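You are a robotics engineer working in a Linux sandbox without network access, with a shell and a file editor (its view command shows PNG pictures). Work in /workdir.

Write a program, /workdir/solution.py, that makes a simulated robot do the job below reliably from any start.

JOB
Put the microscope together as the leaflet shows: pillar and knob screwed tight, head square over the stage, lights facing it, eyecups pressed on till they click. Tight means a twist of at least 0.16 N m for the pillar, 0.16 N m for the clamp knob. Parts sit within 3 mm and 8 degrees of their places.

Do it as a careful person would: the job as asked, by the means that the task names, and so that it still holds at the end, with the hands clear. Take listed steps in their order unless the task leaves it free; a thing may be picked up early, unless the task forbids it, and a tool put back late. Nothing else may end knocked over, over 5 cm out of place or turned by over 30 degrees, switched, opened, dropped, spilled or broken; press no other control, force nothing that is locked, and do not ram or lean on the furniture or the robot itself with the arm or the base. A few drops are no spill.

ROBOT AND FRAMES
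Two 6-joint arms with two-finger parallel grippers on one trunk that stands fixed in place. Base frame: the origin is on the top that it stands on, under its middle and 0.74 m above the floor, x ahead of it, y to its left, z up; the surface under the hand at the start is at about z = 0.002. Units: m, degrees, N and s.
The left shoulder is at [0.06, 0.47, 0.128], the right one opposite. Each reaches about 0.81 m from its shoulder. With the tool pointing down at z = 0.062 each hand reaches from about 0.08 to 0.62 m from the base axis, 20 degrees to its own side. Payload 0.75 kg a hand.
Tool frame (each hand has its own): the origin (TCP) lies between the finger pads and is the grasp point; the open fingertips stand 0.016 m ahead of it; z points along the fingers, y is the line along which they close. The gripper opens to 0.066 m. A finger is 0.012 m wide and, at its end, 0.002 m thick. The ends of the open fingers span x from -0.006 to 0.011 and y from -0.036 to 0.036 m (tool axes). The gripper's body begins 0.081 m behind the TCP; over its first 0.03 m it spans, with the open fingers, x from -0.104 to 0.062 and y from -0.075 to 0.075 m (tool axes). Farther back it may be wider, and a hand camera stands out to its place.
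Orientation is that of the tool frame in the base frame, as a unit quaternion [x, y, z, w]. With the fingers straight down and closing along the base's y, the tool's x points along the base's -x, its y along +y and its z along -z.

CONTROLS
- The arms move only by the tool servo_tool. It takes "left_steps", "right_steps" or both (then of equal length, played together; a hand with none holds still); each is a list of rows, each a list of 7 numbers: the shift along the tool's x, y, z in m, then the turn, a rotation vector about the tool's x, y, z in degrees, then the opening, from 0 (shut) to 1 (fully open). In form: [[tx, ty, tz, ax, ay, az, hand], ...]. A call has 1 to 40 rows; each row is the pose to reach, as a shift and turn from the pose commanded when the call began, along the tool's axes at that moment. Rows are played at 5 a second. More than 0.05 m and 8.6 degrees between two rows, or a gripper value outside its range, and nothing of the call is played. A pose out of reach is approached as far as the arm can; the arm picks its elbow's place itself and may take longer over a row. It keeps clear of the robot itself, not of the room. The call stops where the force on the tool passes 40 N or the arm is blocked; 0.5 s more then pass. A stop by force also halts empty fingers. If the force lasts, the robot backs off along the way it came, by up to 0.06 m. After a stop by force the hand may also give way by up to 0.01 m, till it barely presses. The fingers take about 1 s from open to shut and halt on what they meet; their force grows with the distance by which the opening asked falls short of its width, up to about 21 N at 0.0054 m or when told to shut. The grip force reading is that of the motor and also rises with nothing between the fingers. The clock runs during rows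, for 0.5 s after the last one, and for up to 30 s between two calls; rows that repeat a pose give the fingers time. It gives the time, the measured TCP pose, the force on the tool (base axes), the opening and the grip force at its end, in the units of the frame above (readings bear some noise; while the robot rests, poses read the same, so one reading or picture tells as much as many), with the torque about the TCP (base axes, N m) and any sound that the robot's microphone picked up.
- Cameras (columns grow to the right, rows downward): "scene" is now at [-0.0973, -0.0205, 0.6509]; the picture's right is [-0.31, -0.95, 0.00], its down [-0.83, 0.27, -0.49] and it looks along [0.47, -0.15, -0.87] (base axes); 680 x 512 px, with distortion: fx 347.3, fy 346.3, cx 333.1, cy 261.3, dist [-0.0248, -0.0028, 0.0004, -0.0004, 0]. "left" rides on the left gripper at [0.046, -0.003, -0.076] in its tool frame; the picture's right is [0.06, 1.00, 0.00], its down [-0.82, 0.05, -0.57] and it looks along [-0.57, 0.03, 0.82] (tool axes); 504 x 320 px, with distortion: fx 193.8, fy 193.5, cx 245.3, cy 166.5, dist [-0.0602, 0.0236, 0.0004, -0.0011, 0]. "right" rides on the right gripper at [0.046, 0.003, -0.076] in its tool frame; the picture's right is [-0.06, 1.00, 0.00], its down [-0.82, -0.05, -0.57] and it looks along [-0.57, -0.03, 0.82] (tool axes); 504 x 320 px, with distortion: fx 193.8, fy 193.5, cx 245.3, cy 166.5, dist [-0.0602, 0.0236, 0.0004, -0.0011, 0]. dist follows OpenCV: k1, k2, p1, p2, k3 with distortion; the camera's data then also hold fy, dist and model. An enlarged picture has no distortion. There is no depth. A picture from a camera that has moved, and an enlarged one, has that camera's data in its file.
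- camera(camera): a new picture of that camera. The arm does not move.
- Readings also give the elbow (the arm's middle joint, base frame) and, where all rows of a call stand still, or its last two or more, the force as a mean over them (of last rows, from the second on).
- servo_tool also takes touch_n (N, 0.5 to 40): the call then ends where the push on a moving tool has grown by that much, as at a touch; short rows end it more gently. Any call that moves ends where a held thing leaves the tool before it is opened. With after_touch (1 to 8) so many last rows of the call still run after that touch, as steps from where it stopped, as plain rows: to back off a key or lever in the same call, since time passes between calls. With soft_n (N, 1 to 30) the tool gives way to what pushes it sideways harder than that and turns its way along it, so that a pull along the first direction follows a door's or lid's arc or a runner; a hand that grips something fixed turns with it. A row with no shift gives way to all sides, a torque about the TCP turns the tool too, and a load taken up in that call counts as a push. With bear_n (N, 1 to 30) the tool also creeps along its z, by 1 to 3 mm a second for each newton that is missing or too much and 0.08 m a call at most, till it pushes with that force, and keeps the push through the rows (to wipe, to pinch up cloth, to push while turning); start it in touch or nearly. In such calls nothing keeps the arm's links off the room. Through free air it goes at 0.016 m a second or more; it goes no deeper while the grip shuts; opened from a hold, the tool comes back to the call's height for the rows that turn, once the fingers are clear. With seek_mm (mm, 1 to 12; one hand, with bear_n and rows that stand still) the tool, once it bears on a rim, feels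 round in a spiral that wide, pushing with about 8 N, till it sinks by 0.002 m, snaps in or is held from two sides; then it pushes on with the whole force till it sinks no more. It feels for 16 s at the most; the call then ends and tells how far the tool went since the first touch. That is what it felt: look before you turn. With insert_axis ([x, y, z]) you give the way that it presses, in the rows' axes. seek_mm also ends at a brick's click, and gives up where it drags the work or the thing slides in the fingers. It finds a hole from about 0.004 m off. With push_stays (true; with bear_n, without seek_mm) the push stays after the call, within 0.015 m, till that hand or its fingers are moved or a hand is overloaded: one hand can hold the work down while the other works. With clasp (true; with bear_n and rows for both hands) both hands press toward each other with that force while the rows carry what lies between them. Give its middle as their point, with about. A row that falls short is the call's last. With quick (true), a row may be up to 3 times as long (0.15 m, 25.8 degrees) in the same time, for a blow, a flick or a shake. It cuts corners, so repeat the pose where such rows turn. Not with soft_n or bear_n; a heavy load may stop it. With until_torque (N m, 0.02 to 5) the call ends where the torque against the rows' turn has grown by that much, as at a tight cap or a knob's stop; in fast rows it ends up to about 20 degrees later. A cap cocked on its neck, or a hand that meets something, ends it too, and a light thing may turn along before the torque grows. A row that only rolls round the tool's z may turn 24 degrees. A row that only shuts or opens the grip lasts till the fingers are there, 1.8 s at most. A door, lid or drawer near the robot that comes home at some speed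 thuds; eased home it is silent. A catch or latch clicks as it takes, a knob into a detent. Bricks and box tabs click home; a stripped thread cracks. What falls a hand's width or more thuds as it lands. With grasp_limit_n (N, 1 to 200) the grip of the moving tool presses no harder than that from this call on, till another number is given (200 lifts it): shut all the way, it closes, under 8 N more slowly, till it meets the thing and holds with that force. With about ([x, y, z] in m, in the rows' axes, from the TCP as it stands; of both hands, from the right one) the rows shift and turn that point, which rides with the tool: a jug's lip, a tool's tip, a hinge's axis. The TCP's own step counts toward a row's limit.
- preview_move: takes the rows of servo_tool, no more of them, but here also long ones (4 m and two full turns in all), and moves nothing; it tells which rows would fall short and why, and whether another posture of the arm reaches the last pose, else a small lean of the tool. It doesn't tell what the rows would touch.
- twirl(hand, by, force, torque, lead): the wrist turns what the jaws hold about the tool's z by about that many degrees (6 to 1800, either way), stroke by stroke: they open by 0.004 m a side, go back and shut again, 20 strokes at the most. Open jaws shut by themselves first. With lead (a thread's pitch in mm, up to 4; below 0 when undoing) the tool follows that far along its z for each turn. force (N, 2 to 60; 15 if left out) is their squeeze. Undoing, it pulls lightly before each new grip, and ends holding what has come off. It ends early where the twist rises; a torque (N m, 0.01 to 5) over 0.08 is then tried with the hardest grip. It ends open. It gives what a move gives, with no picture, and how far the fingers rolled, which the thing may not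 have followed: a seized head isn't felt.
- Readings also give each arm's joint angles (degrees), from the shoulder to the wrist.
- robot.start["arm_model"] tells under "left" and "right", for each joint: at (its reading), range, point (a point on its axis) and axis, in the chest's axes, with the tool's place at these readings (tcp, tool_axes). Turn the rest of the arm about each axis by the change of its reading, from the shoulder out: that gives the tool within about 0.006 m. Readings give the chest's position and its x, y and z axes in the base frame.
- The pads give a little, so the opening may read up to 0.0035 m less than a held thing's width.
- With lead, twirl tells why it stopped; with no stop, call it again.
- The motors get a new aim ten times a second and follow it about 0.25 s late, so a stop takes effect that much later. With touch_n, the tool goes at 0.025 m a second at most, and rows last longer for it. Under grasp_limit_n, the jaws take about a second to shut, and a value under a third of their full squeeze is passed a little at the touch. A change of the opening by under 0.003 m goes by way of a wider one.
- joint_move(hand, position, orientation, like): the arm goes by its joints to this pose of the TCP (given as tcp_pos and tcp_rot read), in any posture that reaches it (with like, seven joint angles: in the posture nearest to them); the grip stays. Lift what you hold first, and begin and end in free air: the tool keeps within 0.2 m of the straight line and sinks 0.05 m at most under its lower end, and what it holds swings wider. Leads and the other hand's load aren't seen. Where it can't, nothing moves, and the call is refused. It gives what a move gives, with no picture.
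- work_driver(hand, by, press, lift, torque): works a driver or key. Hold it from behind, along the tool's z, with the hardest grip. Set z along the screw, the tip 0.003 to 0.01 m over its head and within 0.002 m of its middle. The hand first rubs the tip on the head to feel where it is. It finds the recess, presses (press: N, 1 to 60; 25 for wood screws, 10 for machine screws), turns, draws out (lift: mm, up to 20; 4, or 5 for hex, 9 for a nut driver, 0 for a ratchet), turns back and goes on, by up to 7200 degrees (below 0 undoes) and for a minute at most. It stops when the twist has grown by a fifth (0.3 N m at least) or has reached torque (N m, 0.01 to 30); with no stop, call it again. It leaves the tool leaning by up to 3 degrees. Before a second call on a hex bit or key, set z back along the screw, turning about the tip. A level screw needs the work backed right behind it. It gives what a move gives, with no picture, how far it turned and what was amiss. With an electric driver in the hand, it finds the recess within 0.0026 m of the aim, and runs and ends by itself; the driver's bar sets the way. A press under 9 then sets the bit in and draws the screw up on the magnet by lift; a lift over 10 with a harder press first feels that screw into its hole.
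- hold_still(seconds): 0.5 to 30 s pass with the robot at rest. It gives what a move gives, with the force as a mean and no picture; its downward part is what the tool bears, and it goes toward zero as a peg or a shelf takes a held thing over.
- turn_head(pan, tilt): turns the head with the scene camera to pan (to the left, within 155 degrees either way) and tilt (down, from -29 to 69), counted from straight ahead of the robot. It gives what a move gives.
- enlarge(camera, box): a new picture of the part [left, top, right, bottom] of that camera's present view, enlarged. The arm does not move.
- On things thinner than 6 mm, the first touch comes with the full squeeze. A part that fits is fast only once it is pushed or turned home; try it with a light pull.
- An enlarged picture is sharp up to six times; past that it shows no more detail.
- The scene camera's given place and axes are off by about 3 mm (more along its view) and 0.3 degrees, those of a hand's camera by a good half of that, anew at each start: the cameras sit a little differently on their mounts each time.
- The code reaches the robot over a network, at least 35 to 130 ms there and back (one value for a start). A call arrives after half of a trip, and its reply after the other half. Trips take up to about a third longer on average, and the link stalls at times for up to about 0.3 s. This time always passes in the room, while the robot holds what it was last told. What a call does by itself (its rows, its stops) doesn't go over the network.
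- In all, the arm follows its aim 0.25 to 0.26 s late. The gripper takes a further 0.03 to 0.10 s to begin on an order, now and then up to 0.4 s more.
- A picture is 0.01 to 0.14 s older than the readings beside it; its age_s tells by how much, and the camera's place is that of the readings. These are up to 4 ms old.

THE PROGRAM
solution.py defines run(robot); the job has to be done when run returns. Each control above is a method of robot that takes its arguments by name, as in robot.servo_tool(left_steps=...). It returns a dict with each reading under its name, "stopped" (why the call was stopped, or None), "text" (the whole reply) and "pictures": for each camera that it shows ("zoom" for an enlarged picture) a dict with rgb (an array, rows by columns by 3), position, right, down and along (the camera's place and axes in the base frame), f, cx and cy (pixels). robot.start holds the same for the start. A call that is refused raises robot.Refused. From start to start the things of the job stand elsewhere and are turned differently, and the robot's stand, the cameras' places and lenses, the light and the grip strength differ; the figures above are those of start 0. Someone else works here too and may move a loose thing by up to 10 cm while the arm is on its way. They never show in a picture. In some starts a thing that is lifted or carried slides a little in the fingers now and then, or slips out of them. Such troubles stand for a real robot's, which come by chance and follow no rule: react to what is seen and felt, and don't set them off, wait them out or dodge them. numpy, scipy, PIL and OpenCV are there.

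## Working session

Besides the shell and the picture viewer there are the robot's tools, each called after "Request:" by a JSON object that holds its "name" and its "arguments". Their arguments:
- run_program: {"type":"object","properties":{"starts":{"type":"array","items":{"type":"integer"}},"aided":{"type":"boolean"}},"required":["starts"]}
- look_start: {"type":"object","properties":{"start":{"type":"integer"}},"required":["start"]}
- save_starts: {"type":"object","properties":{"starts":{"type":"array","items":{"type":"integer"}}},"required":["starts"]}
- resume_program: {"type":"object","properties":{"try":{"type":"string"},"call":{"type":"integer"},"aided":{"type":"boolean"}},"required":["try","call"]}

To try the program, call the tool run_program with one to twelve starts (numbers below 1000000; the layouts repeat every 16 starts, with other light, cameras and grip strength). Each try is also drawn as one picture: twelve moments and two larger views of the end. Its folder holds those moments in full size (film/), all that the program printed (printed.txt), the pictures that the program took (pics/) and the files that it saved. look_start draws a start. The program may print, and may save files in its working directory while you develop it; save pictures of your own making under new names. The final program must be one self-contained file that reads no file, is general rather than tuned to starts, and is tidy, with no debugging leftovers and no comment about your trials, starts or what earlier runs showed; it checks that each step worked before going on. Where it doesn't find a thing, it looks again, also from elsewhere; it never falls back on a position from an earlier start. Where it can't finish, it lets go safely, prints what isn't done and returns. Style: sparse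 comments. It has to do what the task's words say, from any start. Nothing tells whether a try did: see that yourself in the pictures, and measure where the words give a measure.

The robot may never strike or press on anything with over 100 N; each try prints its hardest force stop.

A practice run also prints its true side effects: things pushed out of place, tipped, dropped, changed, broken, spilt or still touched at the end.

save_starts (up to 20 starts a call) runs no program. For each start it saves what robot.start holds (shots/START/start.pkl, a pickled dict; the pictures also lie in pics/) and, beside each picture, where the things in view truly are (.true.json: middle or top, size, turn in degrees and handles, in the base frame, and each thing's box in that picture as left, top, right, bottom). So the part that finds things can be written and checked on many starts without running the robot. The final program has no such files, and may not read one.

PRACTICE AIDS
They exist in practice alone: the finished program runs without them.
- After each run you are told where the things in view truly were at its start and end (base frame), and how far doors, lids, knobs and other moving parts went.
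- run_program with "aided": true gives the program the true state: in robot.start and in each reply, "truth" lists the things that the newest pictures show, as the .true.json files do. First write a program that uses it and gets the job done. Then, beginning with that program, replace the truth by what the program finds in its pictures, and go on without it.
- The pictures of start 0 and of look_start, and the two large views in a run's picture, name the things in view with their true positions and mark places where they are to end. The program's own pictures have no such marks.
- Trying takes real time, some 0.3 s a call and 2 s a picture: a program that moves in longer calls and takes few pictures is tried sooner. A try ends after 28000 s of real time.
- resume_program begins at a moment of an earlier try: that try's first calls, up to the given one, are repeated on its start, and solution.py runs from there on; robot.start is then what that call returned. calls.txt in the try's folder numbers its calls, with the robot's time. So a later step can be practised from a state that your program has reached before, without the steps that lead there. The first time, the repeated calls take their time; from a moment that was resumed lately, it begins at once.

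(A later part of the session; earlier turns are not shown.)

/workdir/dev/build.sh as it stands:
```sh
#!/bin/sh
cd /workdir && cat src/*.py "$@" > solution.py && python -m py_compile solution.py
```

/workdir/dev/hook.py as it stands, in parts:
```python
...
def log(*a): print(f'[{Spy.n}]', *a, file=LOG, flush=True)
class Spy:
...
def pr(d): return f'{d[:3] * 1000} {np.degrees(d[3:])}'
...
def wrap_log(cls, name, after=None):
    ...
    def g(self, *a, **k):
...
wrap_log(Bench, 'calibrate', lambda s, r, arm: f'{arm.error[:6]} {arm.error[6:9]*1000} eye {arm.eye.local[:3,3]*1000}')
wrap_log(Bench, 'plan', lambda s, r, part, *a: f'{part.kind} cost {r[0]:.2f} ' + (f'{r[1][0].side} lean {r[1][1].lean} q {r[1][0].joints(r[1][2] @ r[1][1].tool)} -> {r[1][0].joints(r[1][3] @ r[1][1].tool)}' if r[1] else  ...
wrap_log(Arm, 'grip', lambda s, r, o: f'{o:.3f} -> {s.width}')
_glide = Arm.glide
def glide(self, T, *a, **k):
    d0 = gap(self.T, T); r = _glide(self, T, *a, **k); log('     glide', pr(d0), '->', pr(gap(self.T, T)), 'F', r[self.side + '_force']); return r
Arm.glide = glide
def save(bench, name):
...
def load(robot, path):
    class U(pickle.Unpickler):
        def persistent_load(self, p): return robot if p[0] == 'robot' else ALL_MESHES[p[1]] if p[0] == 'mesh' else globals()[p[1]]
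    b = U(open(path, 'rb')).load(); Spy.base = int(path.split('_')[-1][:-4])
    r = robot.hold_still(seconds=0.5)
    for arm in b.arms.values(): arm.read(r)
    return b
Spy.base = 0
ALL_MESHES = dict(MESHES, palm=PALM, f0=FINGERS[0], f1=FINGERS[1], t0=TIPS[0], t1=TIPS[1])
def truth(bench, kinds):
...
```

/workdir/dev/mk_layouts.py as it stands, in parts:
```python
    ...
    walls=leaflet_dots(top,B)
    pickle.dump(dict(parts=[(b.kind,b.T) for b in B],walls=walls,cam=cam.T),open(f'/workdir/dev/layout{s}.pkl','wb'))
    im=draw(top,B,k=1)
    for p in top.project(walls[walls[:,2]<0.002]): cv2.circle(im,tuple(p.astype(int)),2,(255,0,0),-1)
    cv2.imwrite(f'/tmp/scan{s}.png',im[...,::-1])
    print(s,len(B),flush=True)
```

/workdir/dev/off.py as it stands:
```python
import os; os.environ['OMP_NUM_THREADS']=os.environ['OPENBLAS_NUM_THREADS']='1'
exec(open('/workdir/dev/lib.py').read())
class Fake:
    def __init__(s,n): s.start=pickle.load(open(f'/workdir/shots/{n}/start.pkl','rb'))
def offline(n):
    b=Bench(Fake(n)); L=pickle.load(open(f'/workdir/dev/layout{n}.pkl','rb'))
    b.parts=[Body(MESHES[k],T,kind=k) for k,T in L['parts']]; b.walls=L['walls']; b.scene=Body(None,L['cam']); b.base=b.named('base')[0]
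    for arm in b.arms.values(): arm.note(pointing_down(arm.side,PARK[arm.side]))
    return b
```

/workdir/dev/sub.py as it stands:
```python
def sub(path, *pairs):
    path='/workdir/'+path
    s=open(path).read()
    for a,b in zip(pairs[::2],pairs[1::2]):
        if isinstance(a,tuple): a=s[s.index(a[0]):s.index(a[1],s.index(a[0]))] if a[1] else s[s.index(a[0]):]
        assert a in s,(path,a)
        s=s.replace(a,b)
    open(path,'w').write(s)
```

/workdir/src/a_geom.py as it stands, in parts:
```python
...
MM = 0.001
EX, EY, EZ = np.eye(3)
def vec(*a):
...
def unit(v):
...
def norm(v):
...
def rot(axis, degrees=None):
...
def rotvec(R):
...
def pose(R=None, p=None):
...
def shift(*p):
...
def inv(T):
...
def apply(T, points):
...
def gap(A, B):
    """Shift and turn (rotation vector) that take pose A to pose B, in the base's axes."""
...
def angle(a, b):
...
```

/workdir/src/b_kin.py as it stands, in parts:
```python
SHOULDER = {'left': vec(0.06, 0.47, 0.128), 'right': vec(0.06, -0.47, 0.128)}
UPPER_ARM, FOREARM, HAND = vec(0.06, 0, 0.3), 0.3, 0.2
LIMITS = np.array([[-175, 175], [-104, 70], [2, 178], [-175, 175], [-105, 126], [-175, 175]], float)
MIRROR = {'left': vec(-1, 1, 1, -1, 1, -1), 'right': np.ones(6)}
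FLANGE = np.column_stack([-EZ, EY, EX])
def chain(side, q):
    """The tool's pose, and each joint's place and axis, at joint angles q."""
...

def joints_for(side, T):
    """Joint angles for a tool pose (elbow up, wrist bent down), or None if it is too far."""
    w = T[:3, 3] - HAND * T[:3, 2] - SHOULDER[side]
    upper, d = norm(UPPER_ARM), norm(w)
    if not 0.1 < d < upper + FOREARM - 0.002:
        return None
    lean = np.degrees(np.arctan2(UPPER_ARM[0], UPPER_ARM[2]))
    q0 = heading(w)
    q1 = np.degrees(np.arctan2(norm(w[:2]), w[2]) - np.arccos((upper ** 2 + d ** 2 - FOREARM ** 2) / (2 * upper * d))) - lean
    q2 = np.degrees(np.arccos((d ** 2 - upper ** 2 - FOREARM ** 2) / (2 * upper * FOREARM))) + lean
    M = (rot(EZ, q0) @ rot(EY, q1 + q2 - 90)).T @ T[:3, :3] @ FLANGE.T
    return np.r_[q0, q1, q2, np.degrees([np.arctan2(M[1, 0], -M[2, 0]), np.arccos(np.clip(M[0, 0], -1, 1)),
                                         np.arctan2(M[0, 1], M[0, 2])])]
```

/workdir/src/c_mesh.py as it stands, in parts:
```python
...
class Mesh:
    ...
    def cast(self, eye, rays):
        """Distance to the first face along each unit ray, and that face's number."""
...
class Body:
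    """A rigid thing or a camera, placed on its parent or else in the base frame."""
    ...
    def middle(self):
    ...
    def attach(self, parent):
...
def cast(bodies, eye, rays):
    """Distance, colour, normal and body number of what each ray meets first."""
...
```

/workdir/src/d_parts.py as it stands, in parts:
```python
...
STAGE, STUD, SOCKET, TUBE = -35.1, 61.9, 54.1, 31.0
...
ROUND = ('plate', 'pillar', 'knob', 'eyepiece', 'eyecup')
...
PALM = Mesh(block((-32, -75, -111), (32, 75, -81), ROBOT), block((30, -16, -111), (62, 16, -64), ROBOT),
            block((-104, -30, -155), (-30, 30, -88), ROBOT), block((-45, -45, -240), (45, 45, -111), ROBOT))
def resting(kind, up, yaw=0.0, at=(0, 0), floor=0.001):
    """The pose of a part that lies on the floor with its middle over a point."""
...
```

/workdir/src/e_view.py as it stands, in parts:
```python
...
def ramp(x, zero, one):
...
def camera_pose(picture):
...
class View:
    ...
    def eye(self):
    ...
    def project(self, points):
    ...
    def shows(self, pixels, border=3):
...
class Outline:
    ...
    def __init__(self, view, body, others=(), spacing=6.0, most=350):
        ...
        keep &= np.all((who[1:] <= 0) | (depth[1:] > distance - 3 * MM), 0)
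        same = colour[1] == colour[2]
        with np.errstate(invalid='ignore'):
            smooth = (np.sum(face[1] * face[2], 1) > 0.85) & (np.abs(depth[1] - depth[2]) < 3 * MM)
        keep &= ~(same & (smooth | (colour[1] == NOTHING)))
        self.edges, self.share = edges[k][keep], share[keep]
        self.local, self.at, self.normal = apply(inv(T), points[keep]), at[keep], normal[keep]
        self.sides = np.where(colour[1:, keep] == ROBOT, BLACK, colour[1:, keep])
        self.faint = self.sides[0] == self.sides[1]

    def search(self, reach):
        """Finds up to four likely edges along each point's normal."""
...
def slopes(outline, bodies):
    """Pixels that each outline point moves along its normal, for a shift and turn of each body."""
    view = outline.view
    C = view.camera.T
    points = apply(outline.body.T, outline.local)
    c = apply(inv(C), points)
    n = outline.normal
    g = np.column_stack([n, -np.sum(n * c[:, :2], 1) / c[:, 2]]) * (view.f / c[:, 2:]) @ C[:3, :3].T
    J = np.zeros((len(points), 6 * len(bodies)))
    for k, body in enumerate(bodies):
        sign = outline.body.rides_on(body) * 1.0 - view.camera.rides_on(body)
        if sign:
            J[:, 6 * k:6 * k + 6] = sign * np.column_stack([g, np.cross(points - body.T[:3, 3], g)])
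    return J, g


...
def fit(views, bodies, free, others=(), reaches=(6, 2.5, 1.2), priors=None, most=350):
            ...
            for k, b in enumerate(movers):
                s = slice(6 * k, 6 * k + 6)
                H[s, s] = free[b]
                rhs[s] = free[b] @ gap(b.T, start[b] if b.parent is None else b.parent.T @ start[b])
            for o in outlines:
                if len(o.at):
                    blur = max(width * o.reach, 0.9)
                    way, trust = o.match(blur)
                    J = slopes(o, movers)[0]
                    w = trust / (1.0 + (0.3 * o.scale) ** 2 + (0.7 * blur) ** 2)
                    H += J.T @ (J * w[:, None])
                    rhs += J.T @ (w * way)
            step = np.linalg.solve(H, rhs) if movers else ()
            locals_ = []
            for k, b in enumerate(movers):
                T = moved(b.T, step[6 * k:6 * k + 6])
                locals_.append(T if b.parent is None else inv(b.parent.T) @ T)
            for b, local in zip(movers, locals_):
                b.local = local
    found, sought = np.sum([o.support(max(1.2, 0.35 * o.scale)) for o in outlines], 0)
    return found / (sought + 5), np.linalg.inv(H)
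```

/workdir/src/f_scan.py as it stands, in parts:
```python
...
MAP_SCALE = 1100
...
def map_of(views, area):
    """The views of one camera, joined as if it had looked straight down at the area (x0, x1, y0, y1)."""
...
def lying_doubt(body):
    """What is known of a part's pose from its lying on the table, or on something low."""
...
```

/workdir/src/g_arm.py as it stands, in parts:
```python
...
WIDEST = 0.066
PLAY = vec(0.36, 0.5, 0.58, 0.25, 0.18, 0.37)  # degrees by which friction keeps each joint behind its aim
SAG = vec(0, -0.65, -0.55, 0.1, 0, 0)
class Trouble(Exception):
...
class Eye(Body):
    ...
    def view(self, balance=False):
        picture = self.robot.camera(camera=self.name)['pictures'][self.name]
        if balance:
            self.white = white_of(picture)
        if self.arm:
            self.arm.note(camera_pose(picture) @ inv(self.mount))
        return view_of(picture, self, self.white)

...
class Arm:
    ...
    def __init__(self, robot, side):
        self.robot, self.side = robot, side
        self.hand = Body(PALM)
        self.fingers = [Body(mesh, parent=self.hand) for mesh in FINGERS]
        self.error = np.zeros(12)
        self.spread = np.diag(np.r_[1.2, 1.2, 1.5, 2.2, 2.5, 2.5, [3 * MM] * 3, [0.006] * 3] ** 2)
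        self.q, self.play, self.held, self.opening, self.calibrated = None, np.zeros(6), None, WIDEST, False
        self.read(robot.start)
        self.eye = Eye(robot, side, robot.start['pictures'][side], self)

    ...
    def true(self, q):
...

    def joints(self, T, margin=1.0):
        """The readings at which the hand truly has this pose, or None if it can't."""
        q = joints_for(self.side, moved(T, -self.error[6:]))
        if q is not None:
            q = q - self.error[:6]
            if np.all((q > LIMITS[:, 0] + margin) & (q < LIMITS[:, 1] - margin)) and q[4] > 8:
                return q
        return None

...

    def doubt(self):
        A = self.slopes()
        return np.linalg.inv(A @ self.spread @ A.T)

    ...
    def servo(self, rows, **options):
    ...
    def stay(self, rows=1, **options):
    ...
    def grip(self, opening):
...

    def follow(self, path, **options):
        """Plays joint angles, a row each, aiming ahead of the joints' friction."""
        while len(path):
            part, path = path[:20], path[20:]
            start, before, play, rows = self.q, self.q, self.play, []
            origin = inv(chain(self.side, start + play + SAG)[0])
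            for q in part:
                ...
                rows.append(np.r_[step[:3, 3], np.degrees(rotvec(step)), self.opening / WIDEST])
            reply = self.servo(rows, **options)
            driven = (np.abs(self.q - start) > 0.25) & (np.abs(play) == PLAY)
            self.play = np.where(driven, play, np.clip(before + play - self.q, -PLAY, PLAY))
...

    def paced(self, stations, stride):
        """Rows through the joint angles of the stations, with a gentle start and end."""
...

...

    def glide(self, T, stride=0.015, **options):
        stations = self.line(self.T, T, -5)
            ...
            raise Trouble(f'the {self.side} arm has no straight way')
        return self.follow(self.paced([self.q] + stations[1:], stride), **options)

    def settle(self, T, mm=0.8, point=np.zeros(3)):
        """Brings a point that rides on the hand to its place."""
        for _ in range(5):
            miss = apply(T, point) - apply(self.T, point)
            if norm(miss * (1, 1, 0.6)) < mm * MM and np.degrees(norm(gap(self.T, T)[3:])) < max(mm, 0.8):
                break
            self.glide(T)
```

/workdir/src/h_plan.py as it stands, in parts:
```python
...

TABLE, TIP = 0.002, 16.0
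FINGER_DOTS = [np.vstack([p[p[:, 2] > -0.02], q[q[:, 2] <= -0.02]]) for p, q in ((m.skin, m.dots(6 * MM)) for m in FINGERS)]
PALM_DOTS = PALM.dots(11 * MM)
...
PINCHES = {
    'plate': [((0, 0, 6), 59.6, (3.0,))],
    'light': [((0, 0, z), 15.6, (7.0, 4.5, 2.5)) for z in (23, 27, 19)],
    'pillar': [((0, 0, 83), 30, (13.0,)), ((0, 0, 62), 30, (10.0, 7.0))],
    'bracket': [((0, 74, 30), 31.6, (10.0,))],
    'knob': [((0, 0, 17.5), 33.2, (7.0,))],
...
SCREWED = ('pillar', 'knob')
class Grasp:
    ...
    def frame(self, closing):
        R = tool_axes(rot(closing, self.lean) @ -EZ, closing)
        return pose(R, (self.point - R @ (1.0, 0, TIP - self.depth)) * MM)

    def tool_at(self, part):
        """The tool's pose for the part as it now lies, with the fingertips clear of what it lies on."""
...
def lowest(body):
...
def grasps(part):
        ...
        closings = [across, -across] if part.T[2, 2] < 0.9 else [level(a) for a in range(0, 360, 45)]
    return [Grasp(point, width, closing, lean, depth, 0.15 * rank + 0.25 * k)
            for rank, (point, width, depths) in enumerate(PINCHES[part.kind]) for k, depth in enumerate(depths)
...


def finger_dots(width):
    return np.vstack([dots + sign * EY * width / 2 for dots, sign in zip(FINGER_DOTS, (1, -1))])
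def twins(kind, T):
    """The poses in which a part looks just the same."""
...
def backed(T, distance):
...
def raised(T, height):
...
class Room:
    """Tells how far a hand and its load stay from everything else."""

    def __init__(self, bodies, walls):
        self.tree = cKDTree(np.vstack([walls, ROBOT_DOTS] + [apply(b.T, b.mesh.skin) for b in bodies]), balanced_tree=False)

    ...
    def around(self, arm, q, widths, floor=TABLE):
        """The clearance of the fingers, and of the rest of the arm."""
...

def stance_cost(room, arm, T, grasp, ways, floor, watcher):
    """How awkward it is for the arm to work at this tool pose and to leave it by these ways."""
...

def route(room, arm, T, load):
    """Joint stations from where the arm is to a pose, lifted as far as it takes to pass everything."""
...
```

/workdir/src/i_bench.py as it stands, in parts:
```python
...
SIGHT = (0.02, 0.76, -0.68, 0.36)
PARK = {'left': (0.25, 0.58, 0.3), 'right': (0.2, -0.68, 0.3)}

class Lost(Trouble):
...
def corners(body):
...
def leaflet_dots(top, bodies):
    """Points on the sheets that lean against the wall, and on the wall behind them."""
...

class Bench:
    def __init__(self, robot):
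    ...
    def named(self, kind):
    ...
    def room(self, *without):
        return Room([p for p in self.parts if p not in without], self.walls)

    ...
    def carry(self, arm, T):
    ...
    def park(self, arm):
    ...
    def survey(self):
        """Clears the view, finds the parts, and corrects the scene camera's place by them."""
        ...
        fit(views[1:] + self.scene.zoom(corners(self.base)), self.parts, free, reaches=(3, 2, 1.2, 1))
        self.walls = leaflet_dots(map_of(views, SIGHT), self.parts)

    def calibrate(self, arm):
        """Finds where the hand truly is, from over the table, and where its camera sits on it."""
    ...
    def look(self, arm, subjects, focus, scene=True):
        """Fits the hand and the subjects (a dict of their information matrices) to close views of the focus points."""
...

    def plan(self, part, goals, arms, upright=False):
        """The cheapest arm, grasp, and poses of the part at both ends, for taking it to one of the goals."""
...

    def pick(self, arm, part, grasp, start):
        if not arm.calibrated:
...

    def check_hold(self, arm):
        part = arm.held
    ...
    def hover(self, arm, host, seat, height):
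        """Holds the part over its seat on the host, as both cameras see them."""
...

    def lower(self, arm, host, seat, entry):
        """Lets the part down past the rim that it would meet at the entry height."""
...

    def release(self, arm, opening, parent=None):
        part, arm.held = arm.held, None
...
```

```bash
cd /workdir; cat > /tmp/p.py <<'E'
import sys; sys.path.insert(0,'/workdir/dev')
from sub import sub
sub('src/b_kin.py', ('def joints_for', None), '''def jacobian(side, q):
    T, places, axes = chain(side, q)
    return np.radians(np.vstack([np.cross(axes, T[:3, 3] - places).T, axes.T]))


def joints_for(side, R, p):
    """Joint angles for tool poses (elbow up, wrist bent down); NaN where they are too far."""
    x, y, z = np.moveaxis(p - HAND * R[..., 2] - SHOULDER[side], -1, 0)
    upper, d, lean = norm(UPPER_ARM), np.sqrt(x * x + y * y + z * z), np.arctan2(UPPER_ARM[0], UPPER_ARM[2])
    d = np.where((d > 0.1) & (d < upper + FOREARM - 0.002), d, np.nan)
    q0 = np.arctan2(y, x)
    q1 = np.arctan2(np.hypot(x, y), z) - np.arccos((upper ** 2 + d ** 2 - FOREARM ** 2) / (2 * upper * d)) - lean
    q2 = np.arccos((d ** 2 - upper ** 2 - FOREARM ** 2) / (2 * upper * FOREARM)) + lean
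    along = np.stack([np.cos(q0) * np.sin(q1 + q2), np.sin(q0) * np.sin(q1 + q2), np.cos(q1 + q2)], -1)
    across = np.stack([-np.sin(q0), np.cos(q0), 0 * q0], -1)
    M = np.stack([along, across, np.cross(along, across)], -2) @ R @ FLANGE.T
    return np.degrees(np.stack([q0, q1, q2, np.arctan2(M[..., 1, 0], -M[..., 2, 0]), np.arccos(np.clip(M[..., 0, 0], -1, 1)),
                                np.arctan2(M[..., 0, 1], M[..., 0, 2])], -1))
''')
sub('src/g_arm.py',
'''        self.q, self.play, self.held, self.opening, self.calibrated = None, np.zeros(6), None, WIDEST, False
        self.read(robot.start)
''','''        self.q, self.held, self.opening, self.calibrated = None, None, WIDEST, False
        self.read(robot.start)
        self.aim = self.q
''',
('    def joints(self, T','    def doubt'), '''    def reach(self, poses, margin=1.0):
        """The readings at which the hand truly has these poses; NaN where it can't."""
        q = joints_for(self.side, rot(-self.error[9:]) @ poses[..., :3, :3], poses[..., :3, 3] - self.error[6:9]) - self.error[:6]
        good = np.all((q > LIMITS[:, 0] + margin) & (q < LIMITS[:, 1] - margin), -1) & (q[..., 4] > 8)
        return np.where(good[..., None], q, np.nan)

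    def joints(self, T, margin=1.0):
        q = self.reach(T, margin)
        return None if np.isnan(q).any() else q

    def note(self, T, q):
        """Takes up a reading of the tool's pose, with joint angles that are near it."""
        weight = np.repeat([1 / (0.1 * MM), 1 / 0.001], 3)
        J = weight[:, None] * jacobian(self.side, q)
        q = q + np.linalg.solve(J.T @ J + np.eye(6) / 0.3 ** 2, J.T @ (weight * gap(chain(self.side, q)[0], T)))
        if self.q is not None:
            travel = np.abs(q - self.q)
            self.spread += np.diag(np.r_[0.03 ** 2 * (travel + travel.mean()), np.repeat([0.1 * MM, 0.0002], 3) ** 2 * (travel.sum() + 10)])
        self.q, self.hand.T = q, self.true(q)

    def read(self, reply):
        value = lambda name: reply[f'{self.side}_{name}']
        self.note(pose(Rotation.from_quat(value('tcp_rot')).as_matrix(), value('tcp_pos')),
                  np.delete(value('joint angles'), 2) * MIRROR[self.side])
        self.width, self.force = value('grip_width'), vec(*value('force'))
        for finger, sign in zip(self.fingers, (1, -1)):
            finger.local = shift(0, sign * self.width / 2, 0)
        return reply

    def slopes(self):
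        return np.hstack([jacobian(self.side, self.q + self.error[:6]), np.eye(6)])

''',
'self.arm.note(camera_pose(picture) @ inv(self.mount))','self.arm.note(camera_pose(picture) @ inv(self.mount), self.arm.q)',
('    def follow','    def paced'), '''    def follow(self, path, touching=False, **options):
        """Plays joint angles, a row each, aiming ahead of the joints' friction."""
        while len(path):
            part, path = path[:20], path[20:]
            start, before, play, rows = self.q, self.q, self.aim - self.q, []
            origin = inv(chain(self.side, self.aim + SAG)[0])
            for q in part:
                play = np.clip(np.clip(play, -PLAY, PLAY) + 8 * (q - before), -PLAY, PLAY)
                step, before, self.aim = origin @ chain(self.side, q + play + SAG)[0], q, q + play
                rows.append(np.r_[step[:3, 3], np.degrees(rotvec(step)), self.opening / WIDEST])
            reply = self.servo(rows, **options)
            if reply['stopped']:
                self.aim = self.q
                raise Trouble(f'the {self.side} arm was stopped: {reply["stopped"]}')
            if not touching:
                driven = (np.abs(self.q - start) > 0.25) & (np.abs(play) == PLAY)
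                self.aim = self.q + np.where(driven, play, np.clip(self.aim - self.q, -PLAY, PLAY))

''',
'''        return self.follow(self.paced([self.q] + stations[1:], stride), **options)''','''        self.follow(self.paced([self.q] + stations[1:], stride), touching)''',
'def glide(self, T, stride=0.015, **options)','def glide(self, T, stride=0.015, touching=False)',
'def follow(self, path, touching=False, **options)','def follow(self, path, touching=False)',
'''reply = self.servo(rows, **options)
            if''','''reply = self.servo(rows)
            if''',
('    def settle',None), '''    def settle(self, T, mm=0.8, point=np.zeros(3)):
        """Brings a point that rides on the hand to its place."""
        for tries in range(6):
            miss = apply(T, point) - apply(self.T, point)
            slack = mm * (1 + 0.1 * tries)
            if norm(miss * (1, 1, 0.6)) < slack * MM and np.degrees(norm(gap(self.T, T)[3:])) < max(slack, 0.8):
                break
            self.glide(T)
''',
'PLAY = vec(0.36, 0.5, 0.58, 0.25, 0.18, 0.37)','PLAY = vec(0.32, 0.46, 0.53, 0.21, 0.11, 0.33)')
sub('src/e_view.py',
'''        self.faint = self.sides[0] == self.sides[1]
''','''        self.faint = self.sides[0] == self.sides[1]
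        self.outward = ((who[1] == 0) * 1.0 - (who[2] == 0))[keep]
''',
'''                    H += J.T @ (J * w[:, None])
                    rhs += J.T @ (w * way)
''','''                    swell = w * o.outward / np.sqrt(w @ o.outward ** 2 + (0.3 + 0.15 * o.scale) ** -2)
                    H += J.T @ (J * w[:, None]) - np.outer(swell @ J, swell @ J)
                    rhs += J.T @ (w * way) - (swell @ J) * (swell @ way)
''',
'J = slopes(o, movers)[0]','J = slopes(o, movers)','    return J, g\n','    return J\n')
sub('src/h_plan.py',
('def stance_cost','def route'), '''class Site:
    """The poses that a part may have at one end of a move, and what it costs an arm to hold it there."""

    def __init__(self, room, watcher, part, poses):
        self.room, self.watcher, self.poses = room, watcher, np.array(poses)
        self.floor, self.bounds, self.costs = lowest(Body(part.mesh, poses[0])), {}, {}

    def postures(self, arm, grasp):
        """For each pose, how awkward the arm's posture is."""
        if (arm, grasp) not in self.bounds:
            T = self.poses @ grasp.tool
            tilt = np.degrees(np.arccos(np.clip(-T[:, 2, 2], -1, 1)))
            cost = np.full(len(T), np.inf)
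            if tilt.min() < 62:
                q = arm.reach(np.array([T, backed(T, 0.04), raised(T, 0.045)]), 6)
                cost = (tilt / 40) ** 2 + 0.3 * (q[0, :, 3] / 90) ** 2 + 0.3 * (q[0, :, 5] / 150) ** 4
                cost += 3 * ramp(q[..., 4].min(0), 35, 10) + 3 * ramp(q[..., 2].min(0), 40, 15)
                cost = np.where((tilt < 62) & (np.ptp(q, axis=0).max(1) < 45), cost, np.inf)
            self.bounds[arm, grasp] = cost
        return self.bounds[arm, grasp]

    def crowding(self, arm, grasp, T):
        stances = [(T, (grasp.opening, (grasp.opening + grasp.width) / 2, grasp.width))]
        stances += [(way(T, d), (grasp.opening,)) for way in (backed, raised) for d in (0.015, 0.035)]
        fingers = rest = np.inf
        for P, widths in stances:
            q = arm.joints(P)
            fingers, rest = np.minimum((fingers, rest), (0, 0) if q is None else self.room.around(arm, q, widths, self.floor))
            if fingers < 1.8 * MM or rest < 6 * MM:
                return np.inf
        sights = apply(T, np.array([[x, y, 0.012] for x in (-0.012, 0.012) for y in (-0.012, 0.012)]))
        hidden = np.mean(cast([Body(PALM, T)], self.watcher, unit(sights - self.watcher))[3] >= 0)
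        return 3 * ramp(fingers, 8 * MM, 1 * MM) ** 2 + 3 * ramp(rest, 22 * MM, 5 * MM) ** 2 + 0.8 * hidden

    def best(self, arm, grasp):
        """The least cost, and the part's pose for it."""
        if (arm, grasp) not in self.costs:
            bounds, best = self.postures(arm, grasp), (np.inf, None)
            for k in np.argsort(bounds):
                if bounds[k] >= best[0] - 0.1:
                    break
                best = min(best, (bounds[k] + self.crowding(arm, grasp, self.poses[k] @ grasp.tool), self.poses[k]), key=lambda b: b[0])
            self.costs[arm, grasp] = best
        return self.costs[arm, grasp]


class Move:
    def __init__(self, cost=np.inf, arm=None, grasp=None, start=None, end=None):
        self.cost, self.arm, self.grasp, self.start, self.end = cost, arm, grasp, start, end


def best_move(start, end, holds, limit=np.inf):
    """The cheapest of the holds (an arm and a grasp each) for taking a part from one site to the other."""
    best = Move(limit)
    holds = [hold for hold in holds if start.postures(*hold).min() < limit]
    bounds = [hold[1].cost + start.postures(*hold).min() + end.postures(*hold).min() for hold in holds]
    for k in np.argsort(bounds):
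        if bounds[k] >= best.cost - 0.1:
            break
        arm, grasp = holds[k]
        first, A = start.best(arm, grasp)
        if grasp.cost + first + end.postures(arm, grasp).min() < best.cost:
            second, B = end.best(arm, grasp)
            best = min(best, Move(grasp.cost + first + second, arm, grasp, A, B), key=lambda m: m.cost)
    return best if best.arm else Move()


''',
('    return [Grasp(point','def finger_dots'), '''    options = [Grasp(point, width, closing, lean, depth, 0.15 * rank + 0.25 * k)
               for rank, (point, width, depths) in enumerate(PINCHES[part.kind]) for k, depth in enumerate(depths)
               for closing in closings for lean in np.arange(-180, 180, 7.5)]
    tree = cKDTree(part.mesh.skin)

    def fits(grasp):
        hand = np.vstack([finger_dots(grasp.width + extra) for extra in (0.005, 0.016)] + [PALM_DOTS])
        return min(tree.query(apply(backed(grasp.tool, d), hand), distance_upper_bound=0.003)[0].min() for d in (0, 0.012, 0.024)) > 1.6 * MM

    return [g for g in options if min(abs(g.lean) - 30, *(angle(T[:3, :3] @ g.tool[:3, 2], -EZ) for T in twins(part.kind, part.T)[:2])) < 62 and fits(g)]


''')
sub('src/i_bench.py',
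('    def plan(','    def pick'), '''    def site(self, part, poses, room):
        return Site(room, self.scene.T[:3, 3], part, poses)

    def holds(self, part):
        return [(arm, grasp) for grasp in grasps(part) for arm in self.arms.values()]

''')
E
python /tmp/p.py; sed -i 's/arm.note(pointing_down(arm.side,PARK\[arm.side\]))/T=pointing_down(arm.side,PARK[arm.side]); arm.note(T,arm.joints(T))/; s/    for arm in b.arms.values(): T=/    for arm in b.arms.values():\n        T=/' dev/off.py
cat > dev/t_plan.py <<'E'
exec(open('/workdir/dev/off.py').read())
def S(x,y,z,yaw=0): return pose(rot(EZ,yaw),vec(x,y,z)*MM)
for n in eval(sys.argv[1]):
    b=offline(n); B=b.base.T; H=B@S(0,STAGE,102.7); out=[]; t0=time.time()
    steps=[('plate',0,B@S(0,STAGE,19)),('light',0,B@S(SOCKET,STAGE,19.5,180)),('light',1,B@S(-SOCKET,STAGE,19.5)),('pillar',0,B@S(0,STUD,20)),('bracket',0,B@S(0,STAGE,115)),('knob',0,B@S(0,STUD,159.5)),('head',0,H),
      ('eyepiece',0,H@S(TUBE,0,84.2)),('eyepiece',1,H@S(-TUBE,0,84.2)),('eyecup',0,H@S(TUBE,0,117)),('eyecup',1,H@S(-TUBE,0,117))]
    for kind,i,G in steps:
        p=b.named(kind)[i]; room=b.room(p)
        holds=[h for h in b.holds(p) if kind not in SCREWED or h[1].lean==0]
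        m=best_move(b.site(p,twins(kind,p.T),room),b.site(p,twins(kind,raised(G,0.002)),room),holds)
        out.append(f"{kind[:4]}({p.middle[0]:.2f},{p.middle[1]:.2f}) "+(f"{m.cost:.1f}{m.arm.side[0]}{m.grasp.lean:.0f}" if m.arm else 'NONE'))
        p.T=G
    print(n,f'{time.time()-t0:.0f}s',' '.join(out),flush=True)
E
(python dev/t_plan.py "[0,1,2,3,4,5,6,7]" >/tmp/o1 & python dev/t_plan.py "[8,10,11,12,13,14,15]" > /tmp/o2; wait); cat /tmp/o1 /tmp/o2
```

```text
0 29s plat(0.09,-0.09) 2.6r0 ligh(0.25,-0.06) NONE ligh(0.31,-0.02) NONE pill(0.30,-0.09) 0.0r0 brac(0.33,-0.45) 0.5r0 knob(0.37,0.04) NONE head(0.15,-0.32) 0.8r8 eyep(0.56,-0.41) 0.6r0 eyep(0.45,-0.30) 0.7r0 eyec(0.24,0.10) 0.6r15 eyec(0.44,0.04) 3.1r38
1 26s plat(0.10,-0.05) NONE ligh(0.31,0.09) 2.0l-38 ligh(0.35,-0.01) NONE pill(0.09,-0.07) 0.7r0 brac(0.45,-0.48) 0.3r8 knob(0.39,0.04) NONE head(0.22,-0.37) 0.6r0 eyep(0.46,-0.16) 0.7r0 eyep(0.41,-0.30) 0.6r0 eyec(0.46,-0.37) 0.0r0 eyec(0.45,0.03) 3.0r-38
2 39s plat(0.26,0.08) 2.5r15 ligh(0.39,0.08) NONE ligh(0.49,0.09) NONE pill(0.35,0.14) NONE brac(0.30,-0.47) 1.1r8 knob(0.08,-0.23) 0.6r0 head(0.33,-0.36) 0.8r0 eyep(0.42,-0.03) 1.1r8 eyep(0.23,-0.36) 0.8r8 eyec(0.08,-0.16) 0.7r-8 eyec(0.36,-0.07) 0.5r-15
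3 32s plat(0.18,0.06) 2.3r8 ligh(0.21,-0.36) NONE ligh(0.42,-0.03) 4.6l-38 pill(0.19,-0.19) 0.4r0 brac(0.42,-0.44) 0.1r8 knob(0.50,-0.06) NONE head(0.31,-0.31) 0.6r0 eyep(0.40,-0.31) 0.6r0 eyep(0.46,-0.32) 0.7r0 eyec(0.43,0.04) 2.8r38 eyec(0.49,-0.20) 0.7r8
4 34s plat(0.38,-0.19) 2.1r0 ligh(0.20,-0.04) 7.2r-38 ligh(0.41,-0.12) NONE pill(0.49,-0.14) 0.0r0 brac(0.25,-0.45) 1.3r-8 knob(0.33,0.04) 0.2r0 head(0.46,-0.33) 1.1r-8 eyep(0.18,-0.30) 0.9r15 eyep(0.49,-0.46) 0.8r0 eyec(0.37,-0.11) 0.0r0 eyec(0.43,0.11) 2.8l-45
5 30s plat(0.39,0.05) 2.8r22 ligh(0.33,-0.09) 2.2r38 ligh(0.23,-0.07) NONE pill(0.31,-0.36) 0.5r0 brac(0.40,-0.43) 0.4r0 knob(0.30,0.10) NONE head(0.37,-0.55) 1.1r-8 eyep(0.25,-0.34) 0.8r8 eyep(0.35,-0.20) 0.7r0 eyec(0.21,0.10) 0.8r-8 eyec(0.46,-0.33) 0.0r0
6 26s plat(0.16,-0.04) 2.5r8 ligh(0.26,0.02) NONE ligh(0.40,-0.05) NONE pill(0.46,0.19) NONE brac(0.25,-0.38) 0.3r8 knob(0.28,0.09) NONE head(0.40,-0.30) 1.1r-8 eyep(0.46,-0.42) 0.7r0 eyep(0.49,-0.08) 1.0r8 eyec(0.39,-0.12) 0.0r0 eyec(0.39,0.07) 1.8r-30
7 19s plat(0.28,0.10) 3.7r22 ligh(0.25,0.19) NONE ligh(0.31,0.10) 5.2l-38 pill(0.43,-0.09) 0.0r0 brac(0.39,-0.46) 0.4r-8 knob(0.14,0.07) 0.6r0 head(0.30,-0.35) 1.0r8 eyep(0.49,-0.23) 0.7r8 eyep(0.41,0.03) 2.2r22 eyec(0.47,-0.00) 4.1r-45 eyec(0.40,0.11) 2.5r-38
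8 30s plat(0.32,0.06) 2.2r15 ligh(0.48,-0.14) 4.3r30 ligh(0.17,0.11) NONE pill(0.23,0.12) NONE brac(0.24,-0.34) 0.5r0 knob(0.44,0.01) NONE head(0.43,-0.31) 0.6r0 eyep(0.40,-0.48) 0.7r0 eyep(0.42,-0.38) 0.6r0 eyec(0.44,-0.19) 0.2r8 eyec(0.44,0.12) NONE
10 38s plat(0.13,0.02) 2.3r0 ligh(0.48,0.00) NONE ligh(0.26,-0.11) NONE pill(0.18,-0.14) 0.4r0 brac(0.34,-0.49) 0.3r-8 knob(0.20,0.10) NONE head(0.32,-0.37) 0.6r0 eyep(0.44,-0.42) 0.6r0 eyep(0.43,-0.32) 0.7r0 eyec(0.26,0.02) 0.1r-8 eyec(0.43,0.05) 2.2r-30
11 32s plat(0.13,0.04) 2.5r0 ligh(0.15,0.02) NONE ligh(0.46,0.11) 2.9l-45 pill(0.28,0.06) 2.0r0 brac(0.34,-0.52) 0.1r8 knob(0.34,0.04) 1.8r0 head(0.19,-0.35) 0.6r0 eyep(0.29,-0.33) 0.7r8 eyep(0.49,-0.13) 2.7r-15 eyec(0.36,-0.33) 0.1r0 eyec(0.47,-0.03) 5.2l-52
12 36s plat(0.10,-0.18) 2.3r15 ligh(0.14,0.03) NONE ligh(0.12,-0.18) NONE pill(0.42,-0.10) 0.0r0 brac(0.28,-0.51) 0.0r0 knob(0.15,-0.08) 0.6r0 head(0.18,-0.36) 0.8r0 eyep(0.42,-0.39) 0.6r0 eyep(0.33,-0.41) 0.7r0 eyec(0.23,0.02) 0.1r8 eyec(0.38,0.00) 1.6r22
13 27s plat(0.20,-0.21) 2.0r8 ligh(0.21,-0.04) 5.6r15 ligh(0.42,-0.10) 1.8r38 pill(0.26,0.09) NONE brac(0.44,-0.46) 0.0r0 knob(0.50,0.05) NONE head(0.32,-0.35) 0.6r0 eyep(0.38,0.06) 2.3r22 eyep(0.49,-0.33) 0.8r0 eyec(0.29,0.05) 0.1r0 eyec(0.46,-0.03) 2.9r-38
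14 33s plat(0.15,-0.03) 2.3r0 ligh(0.50,0.04) 4.1r38 ligh(0.38,0.22) 2.0l-45 pill(0.46,-0.09) NONE brac(0.24,-0.44) 0.1r8 knob(0.17,0.09) 0.7r0 head(0.48,-0.48) 0.6r0 eyep(0.30,-0.08) 0.6r0 eyep(0.44,-0.36) 0.7r0 eyec(0.44,0.13) 3.9r-45 eyec(0.41,-0.09) 2.1r30
15 23s plat(0.09,-0.08) 3.1r0 ligh(0.37,-0.33) 2.7r-45 ligh(0.10,-0.06) NONE pill(0.25,0.10) NONE brac(0.32,-0.49) 0.2r8 knob(0.29,0.04) 0.0r0 head(0.21,-0.36) 0.6r0 eyep(0.46,-0.44) 0.7r0 eyep(0.38,-0.22) 0.7r8 eyec(0.39,-0.16) 0.1r8 eyec(0.40,-0.36) 0.1r0
```

```bash
cd /workdir; cat > /tmp/p.py <<'E'
import sys; sys.path.insert(0,'/workdir/dev')
from sub import sub
sub('src/h_plan.py',
('class Site:','    def crowding'), '''def posture_costs(arm, T):
    """How awkward it is for the arm to work at these tool poses."""
    tilt = np.degrees(np.arccos(np.clip(-T[..., 2, 2], -1, 1)))
    if tilt.min() > STEEPEST:
        return tilt + np.inf
    q = arm.reach(np.array([T, backed(T, 0.04), raised(T, 0.045)]), 6)
    cost = (tilt / 40) ** 2 + 0.3 * (q[0, ..., 3] / 90) ** 2 + 0.3 * (q[0, ..., 5] / 150) ** 4
    cost += 3 * ramp(q[..., 4].min(0), 35, 10) + 3 * ramp(q[..., 2].min(0), 40, 15)
    return np.where((tilt < STEEPEST) & (np.ptp(q, axis=0).max(-1) < 45), cost, np.inf)


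class Site:
    """The poses that a part may have at one end of a move, and what it costs an arm to hold it there."""

    def __init__(self, room, part, poses):
        self.room, self.poses = room, np.array(poses)
        self.floor, self.bounds, self.costs = lowest(Body(part.mesh, poses[0])), {}, {}

    def postures(self, arm, grasp):
        if (arm, grasp) not in self.bounds:
            self.bounds[arm, grasp] = posture_costs(arm, self.poses @ grasp.tool)
        return self.bounds[arm, grasp]

''',
'''self.watcher, unit(sights - self.watcher)''','''self.room.watcher, unit(sights - self.room.watcher)''',
'''    def __init__(self, bodies, walls):
''','''    def __init__(self, bodies, walls, watcher):
        self.watcher = watcher
''',
'TABLE, TIP = 0.002, 16.0','TABLE, TIP, STEEPEST = 0.002, 16.0, 62',
'< 62 and fits','< STEEPEST and fits',
'def route(','''def best_detour(part, start, end, stops, holds_in, holds_out, limit):
    """The cost of the cheapest way by one of the stops (a cost and a pose each), and the move to that stop."""
    poses = np.array([twins(part.kind, T) for _, T in stops])
    bounds, usable = np.array([cost for cost, _ in stops]), []
    for site, holds in ((start, holds_in), (end, holds_out)):
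        bound = np.full(len(stops), np.inf)
        usable.append([])
        for arm, grasp in sorted(holds, key=lambda hold: hold[1].cost + site.postures(*hold).min()):
            if site.postures(arm, grasp).min() < limit:
                here = grasp.cost + posture_costs(arm, poses @ grasp.tool).min(1)
                if np.any(here + site.postures(arm, grasp).min() < np.minimum(bound + 1, limit)) and site.best(arm, grasp)[0] < limit:
                    bound = np.minimum(bound, here + site.best(arm, grasp)[0])
                    usable[-1].append((arm, grasp))
        bounds = bounds + bound
    best = (limit, Move())
    for k in np.argsort(bounds)[:60]:
        if bounds[k] >= best[0] - 0.5:
            break
        stop, left = Site(start.room, part, poses[k]), best[0] - stops[k][0]
        second = best_move(stop, end, usable[1], left)
        first = best_move(start, stop, usable[0], left - second.cost)
        if first.arm:
            best = (stops[k][0] + first.cost + second.cost, first)
    return best


def lying_up(part):
    """What will point up when the part is put down much as it lies."""
    up = part.T[2, :3] * (1, 1, 0)
    ups = [unit(up) * np.cos(a) + EZ * np.sin(a) for a in np.radians(np.arange(-25, 26))]
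    return min(ups, key=lambda u: part.mesh.middle * EZ @ u - (part.mesh.points @ u).min())


def route(''')
sub('src/i_bench.py',
'return Room([p for p in self.parts if p not in without], self.walls)','return Room([p for p in self.parts if p not in without], self.walls, self.scene.T[:3, 3])',
'class Bench:','''def bare_spots(top):
    """Places on the table, each with the distance to the nearest thing or edge that the picture shows."""
    smooth = cv2.GaussianBlur(top.rgb, (0, 0), 1.2)
    slope = np.linalg.norm(np.dstack([cv2.Sobel(smooth, -1, *d) for d in ((1, 0), (0, 1))]), axis=2)
    clear = cv2.distanceTransform(((slope < 0.25) & top.seen).astype(np.uint8), cv2.DIST_L2, 5) / MAP_SCALE
    places = np.array([(x, y, 0) for x in np.arange(0.1, 0.5, 0.02) for y in np.arange(-0.5, 0.11, 0.02)])
    u, v = top.project(places).astype(int).T
    return places, clear[v, u]


class Bench:''',
'''        self.walls = leaflet_dots(map_of(views, SIGHT), self.parts)
''','''        top = map_of(views, SIGHT)
        self.walls, self.spots = leaflet_dots(top, self.parts), bare_spots(top)
''',
('    def site(','    def pick'), '''    def stops(self, part, room):
        """Poses in which the part may be put down for a while, each with a cost."""
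        up = lying_up(part) if part.kind == 'light' else EZ
        span = np.linalg.norm(apply(resting(part.kind, up), part.mesh.points)[:, :2], axis=1).max()
        places, bare = self.spots
        free = np.array([room.free(np.array([p + EZ * z for z in (0.01, 0.04, 0.08)]), 0.1) for p in places])
        costs = ramp(free - span, 0.05, 0.01) + ramp(bare - span, 0.015, 0)
        chosen = []
        for k in np.argsort(costs):
            if bare[k] > 0.7 * span and free[k] > span + 0.012 and all(norm(places[k] - places[j]) > 0.035 for j in chosen):
                chosen.append(k)
        yaws = [0] if part.kind in ROUND else range(0, 360, 30)
        return [(costs[k], resting(part.kind, up, yaw, places[k], TABLE)) for k in chosen for yaw in yaws]

    def plan(self, part, goals):
        """The cost of taking the part to one of the goals, the first move of that, and whether it is the only one."""
        room = self.room(part)
        start, end = Site(room, part, twins(part.kind, part.T)), Site(room, part, [raised(T, 2 * MM) for T in goals])
        holds = [(arm, grasp) for grasp in grasps(part) for arm in self.arms.values()]
        last = [(arm, grasp) for arm, grasp in holds if abs(grasp.lean) <= LEAN.get(part.kind, 180)]
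        direct = best_move(start, end, last)
        if direct.cost > DETOUR + 0.5:
            cost, move = best_detour(part, start, end, self.stops(part, room), holds, last, min(direct.cost - DETOUR, 30))
            if move.arm:
                return cost + DETOUR, move, False
        return direct.cost, direct, True

''',
"PARK = {","LEAN = {'pillar': 0, 'knob': 0, 'eyecup': 16, 'eyepiece': 23, 'head': 16, 'bracket': 16}\nDETOUR = 2.0\nPARK = {")
sub('dev/mk_layouts.py',"walls=walls,","walls=walls,spots=bare_spots(top),","    cv2.imwrite(","    for p,c in zip(*bare_spots(top)):\n        if c>0.02: cv2.circle(im,tuple(top.project(p).astype(int)),int(c*100),(0,0,255),-1)\n    cv2.imwrite(")
sub('dev/off.py',"b.walls=L['walls'];","b.walls=L['walls']; b.spots=L['spots'];")
sub('dev/t_plan.py',("        p=b.named(kind)","        p.T=G"),'''        p=b.named(kind)[i]; t1=time.time()
        c,m,d=b.plan(p,twins(kind,G))
        if c>2 or not d: out.append(f"{kind[:4]}({p.middle[0]:.2f},{p.middle[1]:.2f}) "+(f"{c:.1f}{m.arm.side[0]}{m.grasp.lean:.0f}"+('' if d else f'>({m.end[0,3]:.2f},{m.end[1,3]:.2f})') if m.arm else 'NONE')+f' {time.time()-t1:.0f}s')
''')
E
python /tmp/p.py; (python dev/mk_layouts.py "[0,1,2,3,4,5,6,7]" >/dev/null; python dev/t_plan.py "[0,1,2,3,4,5,6,7]" >/tmp/o1) & (python dev/mk_layouts.py "[8,9,10,11,12,13,14,15]" >/dev/null; python dev/t_plan.py "[8,10,11,12,13,14,15]" > /tmp/o2); wait; cat /tmp/o1 /tmp/o2
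```

```text
Still running in the background as job /tmp/bash_jobs.1000/55b59d134375 (pid 2980).
```

```bash
sleep 60; cat /tmp/o1 /tmp/o2
```

```text
0 69s plat(0.09,-0.09) 2.6r0 9s ligh(0.25,-0.06) NONE 5s ligh(0.31,-0.01) NONE 6s knob(0.37,0.04) 2.3r-8>(0.40,-0.38) 13s eyec(0.44,0.04) 2.6l-8>(0.32,0.06) 28s
1 71s plat(0.10,-0.05) NONE 18s ligh(0.35,-0.01) 5.7r-60>(0.08,-0.24) 28s knob(0.39,0.04) 2.5l8>(0.26,0.06) 7s eyec(0.45,0.03) 2.2l-8>(0.26,0.04) 8s
2 53s plat(0.26,0.08) 2.6r8 10s ligh(0.39,0.08) 6.8l90>(0.13,0.08) 16s ligh(0.49,0.09) 7.3l-68>(0.14,0.09) 9s pill(0.35,0.14) 2.5l8>(0.18,0.06) 5s
3 50s plat(0.18,0.06) 2.3r8 6s ligh(0.21,-0.36) 5.8r15 7s ligh(0.42,-0.03) 6.1l-45 10s knob(0.49,-0.06) 2.7r-15>(0.26,0.06) 5s eyec(0.43,0.04) 2.2l-8>(0.26,0.06) 12s
4 80s plat(0.38,-0.19) 2.1r0 9s ligh(0.20,-0.04) 5.8r82>(0.14,-0.30) 40s ligh(0.41,-0.12) NONE 4s eyec(0.43,0.11) 2.9l15>(0.16,0.04) 17s
8 83s plat(0.32,0.06) 2.2r15 11s ligh(0.48,-0.14) 4.1r30 10s ligh(0.16,0.11) 6.2l90>(0.13,-0.10) 32s pill(0.23,0.12) 5.3l-52>(0.12,-0.22) 3s knob(0.44,0.01) 2.6l-15>(0.40,-0.04) 6s eyec(0.44,0.12) 2.7l-8>(0.26,0.06) 14s
10 70s plat(0.13,0.02) 2.3r0 8s ligh(0.48,0.00) 10.0r52>(0.08,-0.26) 22s ligh(0.26,-0.11) NONE 7s knob(0.20,0.10) 3.1l8>(0.14,-0.08) 13s eyec(0.43,0.05) 2.5l0>(0.32,0.06) 10s
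11 43s plat(0.13,0.04) 2.5r0 10s ligh(0.15,0.02) 8.5r-90>(0.43,-0.44) 14s ligh(0.46,0.11) 2.7l-45 3s pill(0.27,0.06) 2.1r0 1s eyep(0.49,-0.13) 3.1r-15 4s eyec(0.47,-0.03) 3.5l-30>(0.12,-0.16) 5s
12 39s plat(0.10,-0.18) 2.3r15 8s ligh(0.15,0.03) 8.6r98>(0.46,-0.47) 8s ligh(0.12,-0.18) 6.7r-75>(0.42,-0.47) 11s eyec(0.38,0.00) 2.5l0>(0.32,0.02) 4s
13 50s ligh(0.21,-0.04) 8.3r-52>(0.07,0.12) 19s pill(0.26,0.09) 5.4l-52>(0.14,-0.24) 5s knob(0.50,0.05) 2.9l-15>(0.16,-0.12) 5s eyep(0.39,0.06) 2.3r22 2s eyec(0.46,-0.03) 3.5l-30>(0.12,-0.16) 5s
14 45s plat(0.15,-0.03) 2.3r0 10s ligh(0.50,0.04) 4.0r38 4s ligh(0.38,0.22) 2.0l-45 2s pill(0.46,-0.09) NONE 1s eyec(0.44,0.13) 2.9l15>(0.24,-0.10) 12s eyec(0.41,-0.09) 3.9l-30>(0.10,-0.18) 7s
15 55s plat(0.09,-0.08) 2.8r0 10s ligh(0.36,-0.32) 2.7r-30 3s ligh(0.10,-0.06) 6.6r98>(0.43,-0.26) 22s pill(0.25,0.10) 2.9l-15>(0.16,-0.02) 12s
```

```bash
cd /workdir; cat /tmp/o1 | tail -3; cat > /tmp/p.py <<'E'
import sys; sys.path.insert(0,'/workdir/dev')
from sub import sub
sub('src/i_bench.py',
('    def pick(','    def check_hold'), '''    def pick(self, part, move):
        arm, grasp = move.arm, move.grasp
        for other in self.arms.values():
            if other is not arm:
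                self.park(other)
        if not arm.calibrated:
            self.calibrate(arm)
        part.T = move.start
        arm.opening = grasp.opening
        self.carry(arm, backed(grasp.tool_at(part), 0.04))
        for distance in (0.04, 0.018):
            arm.settle(backed(grasp.tool_at(part), distance), 2.5)
            if self.look(arm, {part: lying_doubt(part) * 2}, corners(part), scene=distance > 0.03)[part] < 0.5:
                raise Lost(f'the {part.kind} is not where it was')
        T = grasp.tool_at(part)
        arm.settle(backed(T, 0.018), 2.5)
        arm.glide(backed(T, 0.006), 0.006)
        arm.settle(backed(T, 0.005), 1.2)
        arm.glide(T, 0.003, touching=True)
        arm.grip(0)
        if not -0.005 < arm.width - grasp.width < 0.003:
            raise Lost(f'the {part.kind} was missed')
        part.attach(arm.hand)
        part.local, arm.held = shift(0, -apply(part.local, grasp.point * MM)[1], 0) @ part.local, part
        arm.glide(raised(arm.T, 0.03), 0.01)
        self.check_hold(arm)

''',
('    def lower(','    def release'), '''    def lower(self, arm, host, seat, entry, depth=0.0):
        """Lets the part down past the rim at the entry height; gives the height at which it came to rest."""
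        part = arm.held
        target = lambda h: raised(host.T @ seat, h) @ inv(part.local)
        arm.settle(target(entry + 0.004), 0.7, part.local[:3, 3])
        aim = entry + 0.004
        while aim > depth:
            aim = max(aim - 0.008, depth)
            arm.glide(target(aim), 0.003, touching=True)
            height = part.T[2, 3] - (host.T @ seat)[2, 3]
            if height > aim + 0.003:
                break
        return height

''')
sub('src/g_arm.py','    def follow(','''    def press(self, newtons, rows=6, **options):
        """Pushes straight down."""
        now, lower = (chain(self.side, q)[0] for q in (self.q, self.joints(raised(self.T, -0.01), -5)))
        axis = now[:3, :3].T @ unit(lower[:3, 3] - now[:3, 3])
        reply = self.stay(rows, bear_n=newtons, insert_axis=[float(v) for v in axis], **options)
        sunk = self.joints(raised(self.T, -0.001 * newtons / STIFFNESS), -5)
        self.aim = sunk + np.clip(8 * (sunk - self.q), -PLAY, PLAY)
        return reply

    def follow(''', 'SAG = ','STIFFNESS = 2.0  # N for each mm by which the aim lies too deep\nSAG = ')
sub('src/h_plan.py',"R @ (1.0, 0, TIP","R @ (0.3, 0, TIP")
sub('dev/hook.py',("wrap_log(Bench, 'plan'","wrap_log(Arm"),'''wrap_log(Bench, 'plan', lambda s, r, part, *a: f'{part.kind} at {part.middle*1000} cost {r[0]:.2f} direct {r[2]} ' + (f'{r[1].arm.side} lean {r[1].grasp.lean} q {r[1].arm.joints(r[1].start @ r[1].grasp.tool)} -> {r[1].arm.joints(r[1].end @ r[1].grasp.tool)} end {r[1].end[:3,3]*1000}' if r[1].arm else ''))
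''', "r = _glide(self, T, *a, **k); log('     glide', pr(d0), '->', pr(gap(self.T, T)), 'F', r[self.side + '_force']); return r","_glide(self, T, *a, **k); log('     glide', pr(d0), '->', pr(gap(self.T, T)), 'F', self.force)",
"    for arm in b.arms.values(): arm.read(r)\n","    for arm in b.arms.values(): arm.read(r)\n    Spy.base += 0\n")
E
python /tmp/p.py; cat > dev/x.py <<'E'
def S(x,y,z,yaw=0): return pose(rot(EZ,yaw),vec(x,y,z)*MM)
def fetch(b,part,host,seat,entry):
    c,m,d=b.plan(part,twins(part.kind,host.T@seat)); assert d
    b.pick(part,m)
    seat=inv(host.T)@raised(m.end,-2*MM)
    b.hover(m.arm,host,seat,entry+0.008)
    return m.arm,seat
def where(b,part,host,seat): log('   where',pr(gap(host.T@seat,part.T)))
def run(robot):
    robot = Spy(robot); b = Bench(robot)
    b.survey(); save(b,'survey')
    part=b.named('pillar')[0]
    arm,seat=fetch(b,part,b.base,S(0,STUD,20),0.010)
    b.seat=seat; save(b,'hover'); truth(b,['pillar','base'])
    log('lower',b.lower(arm,b.base,seat,0.010)); where(b,part,b.base,seat); truth(b,['pillar'])
    arm.press(5); where(b,part,b.base,seat); truth(b,['pillar'])
    save(b,'down')
    for k in range(3):
        r=arm.read(robot.twirl(hand='right',by=720,force=20,torque=0.25,lead=1.5)); log(r['text']); log(arm.q,arm.T[:3,3]*1000); truth(b,['pillar','base'])
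E
dev/build.sh dev/hook.py dev/x.py
```

```text
3 50s plat(0.18,0.06) 2.3r8 6s ligh(0.21,-0.36) 5.8r15 7s ligh(0.42,-0.03) 6.1l-45 10s knob(0.49,-0.06) 2.7r-15>(0.26,0.06) 5s eyec(0.43,0.04) 2.2l-8>(0.26,0.06) 12s
4 80s plat(0.38,-0.19) 2.1r0 9s ligh(0.20,-0.04) 5.8r82>(0.14,-0.30) 40s ligh(0.41,-0.12) NONE 4s eyec(0.43,0.11) 2.9l15>(0.16,0.04) 17s
5 40s plat(0.39,0.05) 2.9r22 8s ligh(0.33,-0.09) 2.2r38 4s ligh(0.23,-0.07) NONE 8s knob(0.30,0.10) 2.8l-8>(0.28,0.04) 8s
```

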